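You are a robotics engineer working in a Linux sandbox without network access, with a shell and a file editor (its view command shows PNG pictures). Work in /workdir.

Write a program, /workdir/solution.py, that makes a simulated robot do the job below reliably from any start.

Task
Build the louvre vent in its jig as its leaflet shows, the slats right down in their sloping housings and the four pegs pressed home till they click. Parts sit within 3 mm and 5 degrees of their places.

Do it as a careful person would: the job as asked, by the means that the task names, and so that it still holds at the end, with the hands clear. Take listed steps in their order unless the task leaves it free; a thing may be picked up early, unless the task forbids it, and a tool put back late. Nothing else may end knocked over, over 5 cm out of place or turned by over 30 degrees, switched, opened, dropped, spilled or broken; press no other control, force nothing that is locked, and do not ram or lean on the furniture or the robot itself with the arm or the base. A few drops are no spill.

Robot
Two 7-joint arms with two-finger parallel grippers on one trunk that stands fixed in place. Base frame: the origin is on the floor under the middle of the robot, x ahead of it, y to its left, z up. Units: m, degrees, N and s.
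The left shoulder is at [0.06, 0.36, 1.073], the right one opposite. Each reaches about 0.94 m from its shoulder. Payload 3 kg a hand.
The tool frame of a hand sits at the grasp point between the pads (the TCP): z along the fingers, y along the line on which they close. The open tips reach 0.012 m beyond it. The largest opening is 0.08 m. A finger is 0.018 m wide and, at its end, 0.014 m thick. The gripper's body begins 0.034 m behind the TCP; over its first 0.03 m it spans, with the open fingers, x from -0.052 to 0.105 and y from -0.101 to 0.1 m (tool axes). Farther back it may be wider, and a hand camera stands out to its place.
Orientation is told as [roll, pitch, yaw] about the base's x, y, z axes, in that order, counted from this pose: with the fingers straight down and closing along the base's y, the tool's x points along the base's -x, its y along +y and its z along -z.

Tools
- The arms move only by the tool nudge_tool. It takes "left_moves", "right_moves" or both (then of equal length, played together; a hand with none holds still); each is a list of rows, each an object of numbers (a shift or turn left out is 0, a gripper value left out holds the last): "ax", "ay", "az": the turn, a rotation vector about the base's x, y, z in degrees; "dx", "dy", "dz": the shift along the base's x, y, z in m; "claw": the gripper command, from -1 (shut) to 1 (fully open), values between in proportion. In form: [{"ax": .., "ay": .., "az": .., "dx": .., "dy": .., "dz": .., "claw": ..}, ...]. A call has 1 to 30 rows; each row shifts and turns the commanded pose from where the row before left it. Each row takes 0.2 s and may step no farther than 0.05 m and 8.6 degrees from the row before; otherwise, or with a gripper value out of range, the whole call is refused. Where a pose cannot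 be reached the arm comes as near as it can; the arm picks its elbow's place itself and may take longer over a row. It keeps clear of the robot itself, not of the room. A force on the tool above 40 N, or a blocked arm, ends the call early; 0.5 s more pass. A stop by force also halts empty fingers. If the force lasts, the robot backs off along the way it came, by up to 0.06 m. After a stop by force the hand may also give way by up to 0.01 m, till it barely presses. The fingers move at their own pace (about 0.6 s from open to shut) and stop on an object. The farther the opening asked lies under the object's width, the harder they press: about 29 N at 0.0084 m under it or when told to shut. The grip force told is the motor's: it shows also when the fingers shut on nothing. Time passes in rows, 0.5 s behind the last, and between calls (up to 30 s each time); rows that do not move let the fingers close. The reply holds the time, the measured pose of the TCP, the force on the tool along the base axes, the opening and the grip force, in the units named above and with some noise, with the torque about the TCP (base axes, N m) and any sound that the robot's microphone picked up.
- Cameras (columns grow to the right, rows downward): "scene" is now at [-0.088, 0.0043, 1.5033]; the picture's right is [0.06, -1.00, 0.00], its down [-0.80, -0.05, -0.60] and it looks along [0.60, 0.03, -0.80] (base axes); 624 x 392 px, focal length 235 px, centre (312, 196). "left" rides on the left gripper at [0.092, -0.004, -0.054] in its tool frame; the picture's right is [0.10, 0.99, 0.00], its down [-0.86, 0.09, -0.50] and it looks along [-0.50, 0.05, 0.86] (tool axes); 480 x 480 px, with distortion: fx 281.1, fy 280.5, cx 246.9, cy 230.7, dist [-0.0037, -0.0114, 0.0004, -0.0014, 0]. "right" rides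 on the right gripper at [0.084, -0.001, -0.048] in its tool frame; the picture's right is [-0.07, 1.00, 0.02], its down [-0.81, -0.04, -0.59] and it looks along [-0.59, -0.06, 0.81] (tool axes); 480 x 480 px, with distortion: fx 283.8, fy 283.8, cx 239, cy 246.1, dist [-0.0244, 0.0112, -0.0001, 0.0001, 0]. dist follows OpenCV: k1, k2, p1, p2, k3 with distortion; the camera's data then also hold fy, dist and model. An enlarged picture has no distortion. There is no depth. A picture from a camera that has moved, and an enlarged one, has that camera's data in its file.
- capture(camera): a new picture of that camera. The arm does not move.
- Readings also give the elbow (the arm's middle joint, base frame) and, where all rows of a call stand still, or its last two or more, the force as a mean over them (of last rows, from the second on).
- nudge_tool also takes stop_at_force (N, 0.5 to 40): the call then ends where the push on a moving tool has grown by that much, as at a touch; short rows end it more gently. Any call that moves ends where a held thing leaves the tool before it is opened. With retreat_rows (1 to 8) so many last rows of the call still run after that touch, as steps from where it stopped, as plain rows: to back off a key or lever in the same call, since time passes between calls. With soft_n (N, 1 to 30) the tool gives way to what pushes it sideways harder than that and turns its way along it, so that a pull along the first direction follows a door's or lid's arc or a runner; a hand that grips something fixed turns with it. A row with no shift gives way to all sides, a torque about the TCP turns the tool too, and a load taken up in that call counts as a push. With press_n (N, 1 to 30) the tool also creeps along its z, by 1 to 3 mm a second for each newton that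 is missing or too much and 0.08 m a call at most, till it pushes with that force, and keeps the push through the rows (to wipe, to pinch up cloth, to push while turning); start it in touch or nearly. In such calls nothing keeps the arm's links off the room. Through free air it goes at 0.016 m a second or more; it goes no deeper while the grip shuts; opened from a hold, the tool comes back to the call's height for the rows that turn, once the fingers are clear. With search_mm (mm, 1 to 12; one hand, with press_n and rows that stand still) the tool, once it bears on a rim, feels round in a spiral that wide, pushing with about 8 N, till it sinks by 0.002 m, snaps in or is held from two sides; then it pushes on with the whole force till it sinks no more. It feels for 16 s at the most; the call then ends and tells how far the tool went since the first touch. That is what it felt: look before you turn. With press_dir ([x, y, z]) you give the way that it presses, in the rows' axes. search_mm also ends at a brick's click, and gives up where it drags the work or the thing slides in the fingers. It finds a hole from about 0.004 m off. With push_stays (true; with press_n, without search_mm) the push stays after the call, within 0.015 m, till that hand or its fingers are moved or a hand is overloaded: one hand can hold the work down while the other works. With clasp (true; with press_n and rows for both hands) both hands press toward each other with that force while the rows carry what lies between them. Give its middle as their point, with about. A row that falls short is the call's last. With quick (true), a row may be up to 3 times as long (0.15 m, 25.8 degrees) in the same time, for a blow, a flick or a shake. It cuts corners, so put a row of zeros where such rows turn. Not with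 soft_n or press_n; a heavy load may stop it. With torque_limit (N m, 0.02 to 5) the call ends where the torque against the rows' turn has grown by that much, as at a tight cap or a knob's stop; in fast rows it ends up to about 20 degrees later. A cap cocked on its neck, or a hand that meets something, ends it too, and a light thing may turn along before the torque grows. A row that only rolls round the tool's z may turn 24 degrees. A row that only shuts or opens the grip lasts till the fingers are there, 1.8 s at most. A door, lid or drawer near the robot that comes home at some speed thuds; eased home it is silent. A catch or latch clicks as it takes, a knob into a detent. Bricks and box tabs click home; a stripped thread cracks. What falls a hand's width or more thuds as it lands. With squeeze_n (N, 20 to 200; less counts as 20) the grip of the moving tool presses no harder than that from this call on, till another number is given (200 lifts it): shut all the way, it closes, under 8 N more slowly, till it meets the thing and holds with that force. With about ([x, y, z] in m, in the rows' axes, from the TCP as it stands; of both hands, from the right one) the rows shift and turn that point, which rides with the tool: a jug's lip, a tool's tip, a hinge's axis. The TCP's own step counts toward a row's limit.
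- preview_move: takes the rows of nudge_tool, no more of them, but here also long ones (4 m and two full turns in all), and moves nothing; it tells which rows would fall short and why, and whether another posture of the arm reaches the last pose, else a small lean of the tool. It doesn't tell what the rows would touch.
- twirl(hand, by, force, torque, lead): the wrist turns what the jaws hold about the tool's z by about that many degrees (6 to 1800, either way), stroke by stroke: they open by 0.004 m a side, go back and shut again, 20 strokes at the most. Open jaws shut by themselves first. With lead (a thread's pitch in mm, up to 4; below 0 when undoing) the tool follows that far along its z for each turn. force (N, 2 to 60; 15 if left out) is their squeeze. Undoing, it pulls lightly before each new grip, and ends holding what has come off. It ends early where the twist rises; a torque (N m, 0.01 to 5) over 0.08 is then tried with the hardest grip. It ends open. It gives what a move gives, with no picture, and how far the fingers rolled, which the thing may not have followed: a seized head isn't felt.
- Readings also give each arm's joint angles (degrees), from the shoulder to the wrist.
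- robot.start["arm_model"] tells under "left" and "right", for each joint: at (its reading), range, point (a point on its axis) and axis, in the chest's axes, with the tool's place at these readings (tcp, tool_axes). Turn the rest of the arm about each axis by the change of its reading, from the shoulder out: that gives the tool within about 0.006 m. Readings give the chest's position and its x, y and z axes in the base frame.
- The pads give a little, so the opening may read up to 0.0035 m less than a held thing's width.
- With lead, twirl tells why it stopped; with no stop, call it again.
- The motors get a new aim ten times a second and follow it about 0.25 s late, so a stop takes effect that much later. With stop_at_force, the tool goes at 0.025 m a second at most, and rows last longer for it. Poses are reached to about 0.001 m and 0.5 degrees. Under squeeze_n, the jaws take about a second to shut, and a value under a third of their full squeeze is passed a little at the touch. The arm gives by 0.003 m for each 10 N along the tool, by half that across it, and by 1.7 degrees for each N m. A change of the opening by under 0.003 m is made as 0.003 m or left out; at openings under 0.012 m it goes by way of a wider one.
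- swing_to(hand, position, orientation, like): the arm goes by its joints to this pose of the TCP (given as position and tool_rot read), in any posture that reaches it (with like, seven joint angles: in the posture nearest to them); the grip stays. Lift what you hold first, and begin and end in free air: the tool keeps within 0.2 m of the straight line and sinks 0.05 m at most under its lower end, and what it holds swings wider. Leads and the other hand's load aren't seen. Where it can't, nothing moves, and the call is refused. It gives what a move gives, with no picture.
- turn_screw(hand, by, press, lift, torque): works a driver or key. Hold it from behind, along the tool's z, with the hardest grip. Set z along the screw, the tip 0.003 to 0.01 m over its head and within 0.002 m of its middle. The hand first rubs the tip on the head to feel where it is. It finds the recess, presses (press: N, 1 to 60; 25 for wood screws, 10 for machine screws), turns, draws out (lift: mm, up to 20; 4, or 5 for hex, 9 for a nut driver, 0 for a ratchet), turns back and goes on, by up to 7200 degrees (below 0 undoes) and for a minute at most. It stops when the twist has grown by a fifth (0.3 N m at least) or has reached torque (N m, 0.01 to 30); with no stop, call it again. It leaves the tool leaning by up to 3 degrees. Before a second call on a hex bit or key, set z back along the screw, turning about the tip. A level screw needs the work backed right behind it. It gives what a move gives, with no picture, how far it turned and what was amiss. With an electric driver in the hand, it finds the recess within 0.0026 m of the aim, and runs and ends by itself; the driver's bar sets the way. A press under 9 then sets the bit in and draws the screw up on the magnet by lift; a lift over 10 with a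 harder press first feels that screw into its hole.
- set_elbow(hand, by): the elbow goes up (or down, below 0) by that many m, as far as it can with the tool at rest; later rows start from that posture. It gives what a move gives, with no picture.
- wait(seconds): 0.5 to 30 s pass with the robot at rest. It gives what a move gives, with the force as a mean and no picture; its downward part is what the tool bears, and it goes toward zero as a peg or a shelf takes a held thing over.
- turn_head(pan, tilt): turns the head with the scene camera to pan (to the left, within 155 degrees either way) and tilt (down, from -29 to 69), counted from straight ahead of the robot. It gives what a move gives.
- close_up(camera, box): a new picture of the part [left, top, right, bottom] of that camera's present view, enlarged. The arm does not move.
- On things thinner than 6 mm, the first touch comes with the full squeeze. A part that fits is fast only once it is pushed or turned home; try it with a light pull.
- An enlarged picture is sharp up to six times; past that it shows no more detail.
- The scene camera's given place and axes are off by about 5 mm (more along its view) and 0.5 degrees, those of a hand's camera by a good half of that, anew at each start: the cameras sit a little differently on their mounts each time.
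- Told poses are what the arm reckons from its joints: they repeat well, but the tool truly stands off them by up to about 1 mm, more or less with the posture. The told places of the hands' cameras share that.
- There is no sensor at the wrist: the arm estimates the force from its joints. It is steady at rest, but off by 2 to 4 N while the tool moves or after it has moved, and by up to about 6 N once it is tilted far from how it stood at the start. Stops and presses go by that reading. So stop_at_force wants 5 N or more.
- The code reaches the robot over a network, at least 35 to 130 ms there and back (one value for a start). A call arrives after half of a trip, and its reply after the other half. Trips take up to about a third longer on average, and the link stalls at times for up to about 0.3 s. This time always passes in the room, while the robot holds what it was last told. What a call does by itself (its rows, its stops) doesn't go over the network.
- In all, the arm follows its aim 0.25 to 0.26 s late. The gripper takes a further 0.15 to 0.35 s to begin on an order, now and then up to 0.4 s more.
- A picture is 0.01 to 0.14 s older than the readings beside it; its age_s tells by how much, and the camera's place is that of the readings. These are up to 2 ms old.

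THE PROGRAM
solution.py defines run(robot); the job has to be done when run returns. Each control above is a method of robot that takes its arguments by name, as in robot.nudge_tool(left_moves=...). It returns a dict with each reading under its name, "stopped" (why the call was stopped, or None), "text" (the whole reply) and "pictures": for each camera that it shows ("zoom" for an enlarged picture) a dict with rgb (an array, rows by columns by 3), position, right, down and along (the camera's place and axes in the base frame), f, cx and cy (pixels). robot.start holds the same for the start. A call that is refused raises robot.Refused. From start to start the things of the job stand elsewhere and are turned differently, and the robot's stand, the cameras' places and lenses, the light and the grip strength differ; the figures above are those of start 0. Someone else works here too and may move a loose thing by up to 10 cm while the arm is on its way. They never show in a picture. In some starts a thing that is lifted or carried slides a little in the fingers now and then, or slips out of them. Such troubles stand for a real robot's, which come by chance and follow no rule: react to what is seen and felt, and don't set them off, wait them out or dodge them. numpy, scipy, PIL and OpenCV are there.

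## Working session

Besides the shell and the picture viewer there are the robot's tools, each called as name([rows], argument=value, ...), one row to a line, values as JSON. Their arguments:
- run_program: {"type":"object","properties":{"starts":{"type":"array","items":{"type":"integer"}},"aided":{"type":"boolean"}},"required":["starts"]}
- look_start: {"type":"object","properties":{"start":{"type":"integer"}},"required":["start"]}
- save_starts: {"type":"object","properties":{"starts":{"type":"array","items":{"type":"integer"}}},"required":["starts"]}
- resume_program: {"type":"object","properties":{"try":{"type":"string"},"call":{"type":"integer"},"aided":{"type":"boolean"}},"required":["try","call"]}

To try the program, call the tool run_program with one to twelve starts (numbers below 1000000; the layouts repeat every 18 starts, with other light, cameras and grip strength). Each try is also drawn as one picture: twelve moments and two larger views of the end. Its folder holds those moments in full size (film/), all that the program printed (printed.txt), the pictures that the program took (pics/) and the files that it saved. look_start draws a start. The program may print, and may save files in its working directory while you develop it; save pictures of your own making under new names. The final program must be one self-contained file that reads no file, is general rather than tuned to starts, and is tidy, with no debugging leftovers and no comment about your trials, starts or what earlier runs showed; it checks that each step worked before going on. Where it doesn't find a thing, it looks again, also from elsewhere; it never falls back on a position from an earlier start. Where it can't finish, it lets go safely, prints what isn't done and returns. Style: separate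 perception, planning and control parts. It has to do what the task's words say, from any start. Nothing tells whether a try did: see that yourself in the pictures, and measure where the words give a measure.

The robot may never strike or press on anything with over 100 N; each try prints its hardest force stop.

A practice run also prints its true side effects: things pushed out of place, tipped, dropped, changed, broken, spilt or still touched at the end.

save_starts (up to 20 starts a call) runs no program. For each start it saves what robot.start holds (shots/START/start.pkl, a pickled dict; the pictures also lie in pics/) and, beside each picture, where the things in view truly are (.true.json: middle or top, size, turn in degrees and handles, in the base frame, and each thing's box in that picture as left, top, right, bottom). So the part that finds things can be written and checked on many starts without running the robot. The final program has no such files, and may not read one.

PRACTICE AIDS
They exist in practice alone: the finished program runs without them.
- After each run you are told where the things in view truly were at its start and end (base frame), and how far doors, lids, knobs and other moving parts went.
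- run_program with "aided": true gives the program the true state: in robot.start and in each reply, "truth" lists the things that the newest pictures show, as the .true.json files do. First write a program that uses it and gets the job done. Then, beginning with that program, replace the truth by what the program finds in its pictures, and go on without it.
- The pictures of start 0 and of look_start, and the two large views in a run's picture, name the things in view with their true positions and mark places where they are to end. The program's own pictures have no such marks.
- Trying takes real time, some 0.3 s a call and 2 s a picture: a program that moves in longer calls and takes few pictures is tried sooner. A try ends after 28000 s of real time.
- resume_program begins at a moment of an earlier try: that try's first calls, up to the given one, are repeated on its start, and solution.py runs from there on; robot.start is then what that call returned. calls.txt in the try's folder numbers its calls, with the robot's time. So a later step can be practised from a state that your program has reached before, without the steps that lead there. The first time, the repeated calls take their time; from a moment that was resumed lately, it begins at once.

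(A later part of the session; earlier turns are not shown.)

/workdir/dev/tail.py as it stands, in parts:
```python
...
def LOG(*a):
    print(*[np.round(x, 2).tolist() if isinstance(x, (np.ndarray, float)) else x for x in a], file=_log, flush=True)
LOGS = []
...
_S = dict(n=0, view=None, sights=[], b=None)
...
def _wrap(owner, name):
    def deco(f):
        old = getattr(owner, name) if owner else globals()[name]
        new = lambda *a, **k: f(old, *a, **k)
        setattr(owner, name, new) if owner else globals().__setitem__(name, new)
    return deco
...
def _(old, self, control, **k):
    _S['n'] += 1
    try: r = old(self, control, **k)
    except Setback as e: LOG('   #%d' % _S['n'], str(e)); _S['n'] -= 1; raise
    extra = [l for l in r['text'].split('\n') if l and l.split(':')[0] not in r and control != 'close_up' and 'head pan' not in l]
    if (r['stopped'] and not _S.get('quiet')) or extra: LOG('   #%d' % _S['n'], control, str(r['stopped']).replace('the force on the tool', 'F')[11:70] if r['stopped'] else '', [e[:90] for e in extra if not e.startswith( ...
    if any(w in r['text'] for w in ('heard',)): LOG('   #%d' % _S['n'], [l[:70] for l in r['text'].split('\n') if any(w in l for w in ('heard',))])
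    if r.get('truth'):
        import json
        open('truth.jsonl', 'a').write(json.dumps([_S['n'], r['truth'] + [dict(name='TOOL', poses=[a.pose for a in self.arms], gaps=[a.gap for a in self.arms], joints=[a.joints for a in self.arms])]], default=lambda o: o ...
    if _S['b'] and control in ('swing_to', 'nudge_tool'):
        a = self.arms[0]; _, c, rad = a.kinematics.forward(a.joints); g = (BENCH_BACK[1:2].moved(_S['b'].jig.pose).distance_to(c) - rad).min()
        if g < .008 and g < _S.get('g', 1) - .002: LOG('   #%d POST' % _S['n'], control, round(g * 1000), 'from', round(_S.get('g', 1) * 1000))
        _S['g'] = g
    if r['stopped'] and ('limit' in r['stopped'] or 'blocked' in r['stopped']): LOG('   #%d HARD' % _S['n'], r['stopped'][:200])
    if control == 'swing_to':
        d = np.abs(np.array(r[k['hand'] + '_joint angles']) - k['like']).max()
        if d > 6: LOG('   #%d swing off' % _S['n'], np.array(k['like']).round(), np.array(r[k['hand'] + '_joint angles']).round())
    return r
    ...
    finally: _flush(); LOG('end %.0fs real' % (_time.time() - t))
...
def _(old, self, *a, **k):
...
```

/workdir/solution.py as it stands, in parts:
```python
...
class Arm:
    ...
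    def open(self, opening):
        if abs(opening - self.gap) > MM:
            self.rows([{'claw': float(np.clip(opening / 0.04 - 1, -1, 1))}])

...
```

```bash
cd /workdir && cat dev/src/g_job.py | head -c 29000
```

```text
# ======================================================================================================
# The job
# ======================================================================================================

# How far a held part may have slid along and down the fingers (mm) and swivelled between them (degrees)
STEADY = 0.1, 0.1, 0.1
CARRIED = STEADY, (1, 3, 0.1), (12, 5, 8)
LEVELLED = (0.4, 0.5, 0.15), (3, 0.5, 0.15)
CAUGHT = STEADY, (0.3, 0.3, 16)

# The way into a seat: mm before its mouth, toward its open side and lengthwise, and degrees cocked. A slat goes in
# one end first, and is laid against the housing's end and lower wall before it passes the overhanging upper lip.
PLAIN_ENTRY = (2, 1.1, 0, 0), (-3, 1.1, 0, 0), (-6, 0, 0, 0), (-14, 0, 0, 0)
SLAT_ENTRY = ((5, 1.7, -1.8, 2.5), (-1.3, 1.7, -1.8, 2.5), (-1.3, 1.7, 1.2, 2.5), (-4.3, 1.7, 1.2, 0),
              (-4.3, -1.2, 0, 0), (-11, -1.2, 0, 0), (-14, -0.2, 0, 0))
SLAT_ROUNDING = 0.7 * MM    # its rounded edges make a slat's nearer end look shorter than it is

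# Spots round the jig from above which the hands' cameras take in the whole bench, the far side first
SEARCH_SPOTS = ((0.23, -0.12, 0), (0.22, 0.01, 0), (0.05, -0.15, 0), (0, 0, 0), (-0.18, -0.12, 0), (-0.2, 0.05, 0),
                (0.33, -0.06, 0))


class Builder:
    """Works through the leaflet's steps, checking each part before it goes on to the next."""

    def __init__(self, robot):
        self.rig = Rig(robot)
        self.arms = self.rig.arms
        self.bench = self.planner = None
        self.move = self.held = None        # the move under way, and its part's pose in the tool frame

    # ---- finding the work

    def get_ready(self):
        rise = [{'dz': 0.02}] * 11
        self.rig.call('nudge_tool', left_moves=rise, right_moves=rise)
        self.bench = self.find_bench()
        self.planner = Planner(self.bench, self.arms)
        for arm in self.arms:
            arm.parking = arm.joints
        for arm in self.arms:
            arm.parking = self.planner.parking(arm)
            self.travel(arm, arm.parking)
        middle = self.bench.jig.pose[:3, 3]
        first, second = sorted(self.arms, key=lambda arm: np.linalg.norm(arm.kinematics.shoulder - middle))
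        self.bench.set_jig(*self.calibrate(first, np.r_[doubt(15, 15, 20, 0.01, 2), 0.04]))
        self.calibrate(second, np.r_[doubt(0.7, 0.7, 0.7, 0.01, 0.1), 0.001])
        self.survey()

    def find_bench(self):
        """Finds the jig with the head camera, roughly: the bench's height is left to the hands' cameras."""
        for height in (0.72, 0.68, 0.76):
            region = Boxes.spanning(((0.3, -0.55, height), (1.0, 0.55, height))).corners()
            found = []
            for pose in find_jig(self.rig.look(region, 450), height):
                view = self.rig.look(jig_shape(1.15).solid.moved(pose).corners(), 1000)
                found += [locate(view, jig_shape(scale), pose, doubt(6, 6, 0.1, 0.001, 2))
                          for scale in np.arange(0.9, 1.11, 0.015)]
                best = max(found, key=lambda seen: seen.score)
                if best.score > 0.6:
                    bench = Bench(best.pose, best.shape.unit / MM)
                    bench.find_leaflet(view)
                    return bench
        raise Setback('the jig is nowhere to be seen')

    def calibrate(self, arm, doubts):
        """Looks at the jig from several sides to learn how the hand's camera sits. Returns the jig's pose and scale."""
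        jig, postures, views = self.bench.jig, [], []
        for reach, around, pitches in ((0.19, 0, (0, 8)), (0.36, 90, (-25, -10, 20)), (0.18, 180, (0, 8, 20)),
                                       (0.36, 180, (35, 25)), (0.22, 270, (30, 20)), (0.27, 0, (-28, -20))):
            cost, joints = self.planner.viewpoint(arm, apply(jig.pose, (0, -0.02, 0.012)), reach,
                                                  range(around - 30, around + 31, 15), pitches)
            postures += [joints] if np.isfinite(cost) else []
        for joints in sorted(postures, key=lambda joints: joints[6]):
            with suppress(Setback):
                self.bring(arm, joints)
                views.append(arm.look(jig.solid.grown(0.015).corners()))
        if len(views) < 2:
            return jig.pose, self.bench.scale
        pose, scale, mount, score = calibrate(views, jig.pose, self.bench.scale, doubts, doubt(3, 3, 8, 0.35, 0.35))
        if score < 0.5:
            raise Setback(f"the {arm.side} hand's camera doesn't make out the jig")
        arm.mount = mount
        return pose, scale

    def survey(self, tipped=False):
        """Takes stock of the bench with the head camera."""
        for arm in self.arms:
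            self.park(arm)
        bench = self.bench
        area = Boxes.spanning(((-0.32, -0.24, 0), (0.42, 0.2, 0.05))).moved(bench.jig.pose)
        view = self.rig.look(area.corners(), 1250)
        if not bench.loose and not bench.placed():
            *_, mount, score = calibrate([view], bench.jig.pose, bench.scale, np.full(7, 1e-5), doubt(5, 5, 14, 0.5, 0.5))
            self.rig.head_mount, view.pose = mount, view.told @ mount
        bench.find_leaflet(view)
        doubted = [seat for seat in bench.seats if seat.done and bench.is_gone(seat, view)]
        bench.take_in(view, tipped=tipped)
        bench.map_clutter(view, anew=True)
        for seat in doubted:
            if seat.thing:
                self.look_over(seat.thing.pose[:3, 3], doubted=seat)

    def look_over(self, target, doubted=None):
        """Takes stock of the bench round a point, from above, with the hand that gets there more easily."""
        options = [(*self.planner.viewpoint(arm, target, 0.25), arm) for arm in self.arms]
        cost, joints, arm = min(options, key=lambda option: option[0])
        if np.isfinite(cost):
            arm.open(WIDE)
            self.bring(arm, joints)
            view = arm.look()
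            if doubted and self.bench.is_gone(doubted, view, arm.fingers()):
                self.bench.vacate(doubted)
            self.bench.take_in(view, arm.fingers(), tipped=True)
            self.bench.map_clutter(view, arm.fingers())

    def find_again(self, thing, target):
        """Looks for a loose part that has come to lie somewhere near a point, and then all over the bench."""
        self.bench.loose.remove(thing)
        self.look_over(target)
        self.look_closer([seat for seat in self.bench.open_seats() if seat.shape is thing.shape])

    def look_closer(self, seats):
        """Searches the bench with the hands' cameras, till no part for these seats is missing."""
        for spot in SEARCH_SPOTS:
            if any(self.bench.missing()[seat.shape] for seat in seats):
                self.look_over(apply(self.bench.jig.pose, spot))

    # ---- getting about

    def travel(self, arm, joints):
        """Swings the arm to a posture; with a part in hand it keeps low and over the bench, if there is such a way."""
        laden = self.move and self.move.arm is arm
        load = arm.hand() + (self.move.thing.shape.solid.moved(self.held) if laden else Boxes())
        stops = laden and self.planner.route(arm, joints, load, True) or self.planner.route(arm, joints, load)
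        if not stops:
            arm.handicap += 3
            raise Setback(f'the {arm.side} arm finds no free way')
        for stop in stops:
            arm.swing(arm.joints, stop)

    def park(self, arm):
        if arm.at_work:
            self.travel(arm, arm.parking)
            arm.at_work = False

    def bring(self, arm, joints, way_out=Z):
        self.park(self.planner.other(arm))
        arm.at_work, arm.way_out = True, way_out
        self.travel(arm, joints)

    # ---- handling parts

    def come_over(self, move):
        """Looks at the part from just above it and, if need be, from elsewhere. Returns the tool pose to come down to."""
        arm, thing, bench = move.arm, move.thing, self.bench

        def found_from(joints):
            self.bring(arm, joints, thing.way)
            arm.open(WIDE)
            seen = bench.check(arm.look(thing.solid.grown(0.025).corners()), thing, arm.fingers(), 6)
            thing.pose = seen.pose if seen.score > 0.6 else thing.pose
            return seen.score > 0.6

        if not found_from(move.over_part):
            cost, elsewhere = self.planner.viewpoint(arm, thing.pose[:3, 3], 0.2, without=[thing])
            if not (np.isfinite(cost) and found_from(elsewhere)):
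                bench.forget(thing)
                raise Setback(f'the {thing.shape.name} is not where it was seen')
            self.bring(arm, move.over_part, thing.way)
        return thing.pose @ move.grip.approach.pose

    def come_down(self, move, goal):
        arm, way = move.arm, move.thing.way
        arm.move(shift(way * (HOVER - 0.01)) @ goal)
        arrived = arm.move(shift(way * 0.022) @ goal, guard=7) and arm.move(goal, speed=0.02, guard=6)
        if not arrived and distance(arm.pose, goal) > 2.5 * MM:
            arm.misses.append(goal)
            raise Setback(f'the fingers met something on their way to the {move.thing.shape.name}')

    def sweep(self, move):
        """Slides a part along the bench with the shut fingertips, and looks where it has come to lie."""
        arm, goal = move.arm, self.come_over(move)
        arm.shut()
        self.come_down(move, goal)
        arm.move(*shifted(goal, move.track + Z * (arm.pose - goal)[2, 3]), speed=0.015, guard=10)
        arm.misses.append(goal)
        arm.move_by(Z * HOVER)
        self.find_again(move.thing, move.landing.pose[:3, 3])

    def take(self, move):
        """Grips a part and lifts it."""
        arm, thing, grip, bench = move.arm, move.thing, move.grip, self.bench
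        goal = self.come_over(move)
        opening = self.planner.opening_for(arm, goal, grip.approach.width, thing.way, bench.obstacles([thing]))
        arm.open(opening)
        self.come_down(move, goal)
        arm.shut()
        if not arm.holds(grip):
            arm.open(opening)
            arm.misses.append(goal)
            raise Setback(f'the fingers did not get the {thing.shape.name}')
        self.move, self.held = move, grip.centred(inverse(arm.pose) @ thing.pose)
        bench.loose.remove(thing)
        if not arm.move_by(thing.way * HOVER, guard=32) or not arm.holds(grip):
            raise Setback(f'the {thing.shape.name} did not come up freely')

    def follow_part(self, slacks, lead=0.15):
        """Checks how the part sits in the fingers: (view, whether it was made out).

        Each slack allows it more play than the one before, and counts only if it then fits better by `lead`.
        """
        arm, shape = self.move.arm, self.move.thing.shape
        view = arm.look(shape.solid.grown(0.045).moved(arm.pose @ self.held).corners() if shape.name == 'peg' else None)
        if not arm.holds(self.move.grip):
            raise Setback(f'the {shape.name} has left the fingers')
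        pads, cover = arm.pose @ shift(Z * TIP / 3) @ turn(X, 90), arm.fingers() + self.bench.cover()
        guess, bar, made_out = arm.pose @ self.held, 0.55, False
        if shape.name == 'peg' and abs(unit(view.eye - guess[:3, 3]) @ guess[:3, 2]) > 0.9:
            return view, False
        if self.move.grip.askew and shape.name not in ('peg', 'slat'):
            guess = locate_rolled(view, shape, guess, cover, pads).pose
        for along, down, swivel in slacks:
            seen = locate(view, shape, guess, doubt(along, down, 0.2, 0.2, swivel), cover, pads, 1.2 * MM)
            LOGS.append(round(seen.score * 100))
            if seen.score > bar:
                self.held, made_out = inverse(arm.pose) @ seen.pose, True
                bar = seen.score + lead
            bar = max(bar, 0.6)
        return view, made_out

    def sight(self, slacks, lead=0.15):
        """Measures the held part and its seat. Returns how the seat has shifted for this arm."""
        arm, seat = self.move.arm, self.move.landing.seat
        view, made_out = self.follow_part(slacks, lead)
        if not made_out and seat.shape.name != 'peg':
            raise Setback(f"the {seat.shape.name} can't be made out in the fingers")
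        cover = arm.fingers() + seat.shape.solid.grown(MM).moved(arm.pose @ self.held)
        return self.bench.anchor(view, cover) @ self.bench.play_of(seat, view, cover)

    def tool_for(self, drift, travel, aside=0.0, lengthwise=0.0, cock=0.0):
        """The tool pose that holds the part so far before the end of its way."""
        landing = self.move.landing
        offset = landing.way * (travel - landing.rise)
        if aside:
            offset += self.bench.jig.pose[:3, :3] @ landing.seat.open_side * aside
        if self.move.thing.shape.name == 'slat':
            lengthwise -= np.sign(self.held[0, 0]) * SLAT_ROUNDING
        return drift @ shift(offset) @ landing.pose @ shift(X * lengthwise) @ turn(Y, cock) @ inverse(self.held)

    def let_go(self):
        arm, thing, landing = self.move.arm, self.move.thing, self.move.landing
        thing.pose = shift(-landing.way * landing.rise) @ landing.pose
        width = max(self.move.grip.width, arm.gap + MM)
        arm.open(self.planner.opening_for(arm, arm.pose, width, landing.way, self.bench.obstacles()))
        self.move = self.held = None
        if landing.seat:
            landing.seat.thing = thing
        else:
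            self.bench.loose.append(thing)
        if landing.exit is not None:
            arm.move_by(landing.exit, speed=0.025)
        arm.move_by(landing.way * (landing.hover - landing.rise))

    def put_down(self):
        """Sets the held part on a free spot of the bench."""
        arm = self.move.arm
        self.bring(arm, self.move.over_landing)
        self.follow_part(CARRIED)
        arm.move(self.tool_for(np.eye(4), HOVER - 0.01), guard=7)
        if arm.move(self.tool_for(np.eye(4), 8 * MM), guard=7):
            arm.move(self.tool_for(np.eye(4), -1.5 * MM), speed=0.008, guard=5)
        self.let_go()

    def rake(self):
        """Pushes a peg along the bench with the end of the held part, which is then put back."""
        move, arm, landing = self.move, self.move.arm, self.move.landing
        self.bring(arm, move.over_landing)
        self.follow_part(CARRIED)
        cover = arm.fingers() + move.thing.shape.solid.moved(arm.pose @ self.held)
        seen = self.bench.check(arm.look(landing.raked.solid.grown(0.025).corners()), landing.raked, cover, 3)
        drift = shift((seen.pose - landing.raked.pose)[:3, 3] * (1, 1, 0) * (seen.score > 0.6 and len(seen.shown) > 20))
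        arm.move(self.tool_for(drift, HOVER - 0.01))
        arm.move(self.tool_for(drift, 0), guard=7)
        if distance(arm.pose, self.tool_for(drift, 0)) < 3 * MM:
            arm.move(shift(landing.stroke) @ self.tool_for(drift, 0), speed=0.015, guard=9)
        arm.misses.append(self.tool_for(drift, 0))
        arm.move_by(Z * HOVER)
        move.landing, move.over_landing = Landing(move.thing.pose, Z), move.over_part
        self.put_down()
        self.find_again(landing.raked, landing.raked.pose[:3, 3] + landing.stroke)

    def level(self, drift):
        """Rests the held slat on both stiles, next to its housings: that squares it in the fingers."""
        arm, landing = self.move.arm, self.move.landing
        depth, aside = landing.seat.depth, -3.3 * MM
        arm.move(self.tool_for(drift, depth + 14 * MM, aside), guard=8)
        if arm.move(self.tool_for(drift, depth - 10 * MM, aside), speed=0.008, guard=10.01):
            raise Setback('the slat did not come to rest on the stiles')
        resting = self.tool_for(drift, depth, aside) @ self.held
        lengthwise = (inverse(resting) @ arm.pose @ self.held)[0, 3]
        self.held = self.move.grip.centred(inverse(arm.pose) @ resting @ shift(X * lengthwise))
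        arm.move_by(landing.way * 7 * MM)

    def lag(self, drift, travel):
        """How far the held part's worst corner is from where it should be, so far before the end of its way."""
        seat, wanted = self.move.landing.seat, self.tool_for(drift, travel) @ self.held
        return max(seat.misfit(seat.pose @ inverse(wanted) @ self.move.arm.pose @ self.held))

    def carry(self):
        """Brings the held part before its seat, by another way if it has slid far. Returns the seat's shift."""
        move = self.move
        self.bring(move.arm, move.over_landing, move.landing.way)
        drift = self.sight(CARRIED)
        slid = self.held @ move.grip.pose
        if distance(slid, np.eye(4)) > 8 * MM or angle(slid, np.eye(4)) > 7:
            onward = self.planner.move_on(move, self.held, move.landing.seat)
            if not onward:
                raise Setback(f'the {move.thing.shape.name} sits badly in the fingers')
            move.grip, move.landing, move.over_landing = onward.grip, onward.landing, onward.over_landing
            self.bring(move.arm, move.over_landing, move.landing.way)
            drift = self.sight(CARRIED)
        return drift

    def enter(self, drift, dodge):
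        """Eases the held part through its seat's mouth, at first off the mark by `dodge`. Returns how far it is to go."""
        landing, seat, poses = self.move.landing, self.move.landing.seat, []
        for out, aside, lengthwise, cock in SLAT_ENTRY if seat.shape.name == 'slat' else PLAIN_ENTRY:
            travel = max(seat.depth + out * MM, landing.rise)
            poses.append(shift(dodge * np.clip((out + 9) / 6, 0, 1))
                         @ self.tool_for(drift, travel, aside * MM, lengthwise * MM, cock))
        self.move.arm.move(poses[0], speed=0.012, guard=8)
        self.move.arm.move(*poses[1:], speed=0.008, guard=12 if seat.shape.name == 'slat' else 8)
        return travel

    def insert(self):
        """Brings the held part into its seat, and lets go once it is seen to have gone in."""
        drift = self.carry()
        arm, landing, seat = self.move.arm, self.move.landing, self.move.landing.seat
        mouth, sideways = seat.depth + 4 * MM, (self.bench.jig.pose @ seat.pose)[:3, :2]
        for attempt, dodge in enumerate(((0, 0), (0, 0), (1, 0), (-1, 0), (0, 1), (0, -1))):
            arm.move(self.tool_for(drift, mouth + 10 * MM, MM), guard=8)
            if seat.shape.name == 'slat':
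                self.level(drift)
            arm.move(self.tool_for(drift, mouth, MM), guard=8)
            drift = self.sight(LEVELLED if seat.shape.name == 'slat' else CARRIED)
            unloaded = arm.force
            entered = self.enter(drift, sideways @ dodge * (2 * MM if seat.shape.name == 'peg' else MM))
            drift = self.sight(CAUGHT, 0.08)
            resisted = seat.shape.name == 'slat' and (arm.force - unloaded) @ landing.way > 3.3 + attempt / 2
            if not resisted and self.lag(drift, entered) < min(4 * MM, seat.depth - entered - 0.8 * MM):
                arm.move(self.tool_for(drift, landing.rise), speed=0.015, guard=8)
                if seat.shape.name == 'slat':
                    self.follow_part(CAUGHT)
                if self.lag(drift, landing.rise) < max(4 * MM, (entered - landing.rise) / 2):
                    return self.let_go()
            arm.move_by(landing.way * ((self.tool_for(drift, mouth + 10 * MM) - arm.pose)[:3, 3] @ landing.way), guard=15)
        raise Setback(f'the {seat.name} does not go in')

    def inspect(self, arm, seat):
        """Looks at a part in its seat. Returns how far it stands out (None if it isn't made out) and the seat's shift."""
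        bench, thing = self.bench, seat.thing
        arm.open(WIDE)
        view = arm.look(thing.solid.grown(0.045).corners())
        drift = bench.anchor(view, arm.fingers() + thing.solid, [thing])
        seen = bench.in_seat(seat, view, arm.fingers())
        if seen.score < bench.FAINT:
            return None, drift
        thing.pose = seen.pose
        return seat.misfit(inverse(bench.jig.pose) @ seen.pose)[0], drift

    def push(self, arm, seat, home, out):
        """Sets the shut fingertips on a part and pushes. Returns how far short of `home` they stopped."""
        way, is_peg, clicks = arm.way_out, seat.shape.name == 'peg', self.rig.clicks
        top = way * (min(seat.depth, PRESS_HOVER - 6 * MM) if out is None else out)
        if is_peg and out:
            top = (seat.thing.pose - self.bench.jig.pose @ seat.pose)[:3] @ (0, 0, seat.shape.half[2], 1)
        arm.shut()
        if arm.move(shift(top + way * 5 * MM) @ home, guard=7):
            arm.move(shift(way * max(top @ way - 6 * MM, 0)) @ home, shift(-way * 2 * MM) @ home, speed=0.008, guard=6.01)
        for force in (15, 20, 25, 30, 30, 30) if is_peg else (12, 12, 18):
            arm.press(-way, force, 1.6 if is_peg else 1.0)
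            felt = (arm.pose - home)[:3, 3] @ way
            seat.clicked |= self.rig.clicks > clicks
            LOG('  pressed', felt * 1000, arm.reading('wrist_force'), self.rig.clicks - clicks) if is_peg else 0
            if self.rig.clicks > clicks or felt < (-3 if is_peg else 1) * MM:
                break
        if not arm.move(*shifted(arm.pose, np.outer((1, 4), way) * MM), shift(way * PRESS_HOVER) @ home):
            raise Setback(f'the hand did not come away from the {seat.name}')
        return felt

    def press_home(self, seat):
        """Presses a part to the end of its seat, and checks by touch, sight and sound that it is there."""
        arm, home, before = self.planner.pressing(seat)
        self.bring(arm, before, self.bench.jig.pose[:3, :3] @ seat.way)
        out, drift = self.inspect(arm, seat)
        seat.done = 'stile' in seat.name and out is not None and out < MM
        if seat.done:
            return
        felt = self.push(arm, seat, drift @ home, out)
        out, _ = self.inspect(arm, seat)
        seen_home = out is not None and out < 2 * MM
        allowed = 4 if seat.clicked else 1.5 + seen_home * (seat.shape.name != 'peg')
        seat.done = -3 * MM < felt < allowed * MM and (seen_home or seat.clicked or seat.shape.name != 'peg')
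        seat.presses += 1
        LOG(seat.name, 'felt', round(felt * 1000, 1), 'seen', out and round(out * 1000, 1))
        if seat.done:
            seat.thing.pose = seat.thing.pose if seen_home else self.bench.jig.pose @ seat.pose
            return
        if out is None or felt < -3 * MM:
            self.bench.vacate(seat)
            raise Setback(f'the {seat.name} is not found in its seat')
        if seat.presses % 2 == 0 and min(felt, out) > 4 * MM:
            self.bench.loose.append(self.bench.vacate(seat))
        raise Setback(f'the {seat.name} still stands {max(felt, out) / MM:.1f} mm proud')

    # ---- the steps

    def choose(self, seats):
        """The next move. Failing one, it looks more closely, and at last allows the clutter less room."""
        bench, move = self.bench, self.planner.next_move(seats)
        if not move:
            for thing in bench.parts_for(seats):
                self.look_over(thing.pose[:3, 3])
            self.look_closer(seats)
        for lower in (0, 6 * MM, 6 * MM) if not move else ():
            bench.clutter = bench.clutter.moved(shift(-Z * lower))
            if move := self.planner.next_move(seats):
                break
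        if not move:
            bench.loose = [thing for thing in bench.loose if thing not in bench.parts_for(seats)]
            raise Setback(f'there is no way to bring a part to the {seats[0].name}', weight=3)
        return move

    def advance(self, seats):
        """Does the next thing that brings one of these seats nearer to done."""
        begun = [seat for seat in seats if seat.thing]
        if begun:
            return self.press_home(begun[0])
        move = self.choose(seats)
        if move.track is not None:
            return self.sweep(move)
        self.take(move)
        if move.landing.seat:
            return self.insert()
        if move.landing.raked:
            return self.rake()
        self.put_down()
        if move.landing.exit is not None or (move.thing.shape.name == 'peg' and not move.grip.firm):
            self.find_again(move.thing, move.landing.pose[:3, 3])

    def free_hands(self):
        """Backs the hands out of the work and puts down what is still held: on a free spot, or where it came from."""
        for arm in self.arms:
            short = self.bench.jig.pose[2, 3] + 0.115 - arm.pose[2, 3]
            if arm.at_work and short > 0:
                arm.move_by(arm.way_out * short / arm.way_out[2], guard=15)
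        move = self.move
        if move and move.arm.gap > 3 * MM:
            back = Move(0, move.arm, move.thing, move.grip, Landing(move.thing.pose, Z), move.over_part, move.over_part)
            move.grip.width = move.arm.gap + MM
            self.move = self.planner.move_on(move, self.held) or back
            self.put_down()
        self.move = self.held = None

    def take_stock(self, step, upset):
        """Makes sure of the parts for a step; after a setback, with the hands cleared and from the whole bench anew."""
        if upset:
            self.free_hands()
        *_, rails, pegs = self.bench.steps
        if upset or step is rails or step is pegs:
            self.survey(tipped=upset)
        if step is rails:
            self.look_over(apply(self.bench.jig.pose, SEARCH_SPOTS[0]))
        self.look_closer(self.bench.open_seats() + pegs * (step is rails))

    def work_through(self, step):
        """Works at a step till it is done, or an earlier one has come undone."""
        patience, upset, known = 8.0 + 3 * len(step), False, False
        for arm in self.arms:
            arm.handicap = 0.0
        while self.bench.open_step() is step:
            seats, patience = self.bench.open_seats(), patience - 0.25 * known
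            if patience < 0:
                raise Setback(f'the {seats[0].name} could not be fitted')
            try:
                if known:
                    self.advance(seats)
                else:
                    self.take_stock(step, upset)
                known = True
            except Setback as setback:
                patience, upset, known = patience - setback.weight, True, False
                print(f'Setback: {setback}.')
                LOG('#%d SETBACK' % _S['n'], setback)

    def build(self):
        self.get_ready()
        for step in itertools.islice(iter(self.bench.open_step, []), 2 * len(self.bench.steps)):
            self.work_through(step)

    def wind_up(self):
        if self.planner:
            self.free_hands()
            for arm in self.arms:
                self.park(arm)


def run(robot):
    builder = Builder(robot)
    for stage in (builder.build, builder.wind_up):
        try:
            stage()
        except Setback as setback:
            print(f'Stopped: {setback}.')
    undone = [seat.name for seat in builder.bench.seats if not seat.done] if builder.bench else ['the whole vent']
    print(f"Not done: {', '.join(undone)}." if undone else 'The louvre vent is built.')
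```

```bash
cd /workdir/dev && cp -r src ../runs/src_056 && python3 - <<'E'
import re
p='src/g_job.py'; s=open(p).read()
s=''.join(l for l in s.splitlines(True) if not re.match(r'\s*LOGS?[.(]', l))
s=s.replace('guard=10.01','guard=10').replace('guard=6.01','guard=6')
open(p,'w').write(s)
t=open('tail.py').read()
t=t.replace("k.get('stop_at_force') not in (6.01, 10.01)","not _S.get('quiet')")
t+='''@_wrap(Builder, 'push')
def _(old, self, arm, seat, *a):
    _S['quiet'] = True
    try: f = old(self, arm, seat, *a)
    finally: _S['quiet'] = False
    LOG(' #%d pushed' % _S['n'], seat.name, 'felt', f * 1000, 'click', seat.clicked); return f
@_wrap(Setback, '__init__')
def _(old, self, *a, **k):
    old(self, *a, **k); LOG('#%d SETBACK' % _S['n'], a[0])
'''
open('tail.py','w').write(t)
E
./build.sh final; cd ..; grep -n "LOG\|_S\b\|truth\|open(\|pickle\|imwrite\|json" solution.py | head -20; awk 'length>125' solution.py | wc -l; python3 -m pyflakes solution.py 2>&1 | head; python3 - <<'E'
import ast,re,collections
s=open('/workdir/solution.py').read(); t=ast.parse(s)
names=[]
for n in ast.walk(t):
    if isinstance(n,(ast.FunctionDef,ast.ClassDef)): names.append(n.name)
for n in t.body:
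    if isinstance(n,ast.Assign):
        for x in ast.walk(n.targets[0]):
            if isinstance(x,ast.Name): names.append(x.id)
for n in ast.walk(t):
    if isinstance(n,ast.Attribute) and isinstance(n.ctx,ast.Store): names.append(n.attr)
print([n for n in set(names) if len(re.findall(r'\b'+re.escape(n)+r'\b',s))<2])
E
head -40 solution.py
```

```text
2506 ../solution.py
1969:    def open(self, opening):
2102:            arm.open(WIDE)
2153:            arm.open(WIDE)
2189:        arm.open(opening)
2193:            arm.open(opening)
2247:        arm.open(self.planner.opening_for(arm, arm.pose, width, landing.way, self.bench.obstacles()))
2355:        arm.open(WIDE)
5
python3.13: No module named pyflakes
['__getitem__', '__add__']
"""Builds the louvre vent in its jig: two stiles, four slats, two rails, four pegs.

The file has five parts: geometry (shapes of the things), perception (finding them in pictures),
planning (grips, postures and free paths), control (moving the arms) and the job itself.
Poses are 4 x 4 matrices in the base frame, in m; shapes are drawn in mm and scaled to the kit at hand.
"""
import itertools
from collections import Counter
from contextlib import suppress
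from dataclasses import dataclass
from functools import cached_property

import cv2
import numpy as np
from scipy.ndimage import binary_opening
from scipy.spatial.transform import Rotation

# ======================================================================================================
# Geometry
# ======================================================================================================

MM = 0.001
X, Y, Z = np.eye(3)


def frame(rotation=None, origin=(0, 0, 0)):
    pose = np.eye(4)
    if rotation is not None:
        pose[:3, :3] = rotation
    pose[:3, 3] = origin
    return pose


def shift(vector):
    return frame(None, vector)


def turn(axis, degrees):
    return frame(cv2.Rodrigues(np.asarray(axis, float) * np.radians(degrees))[0])
```

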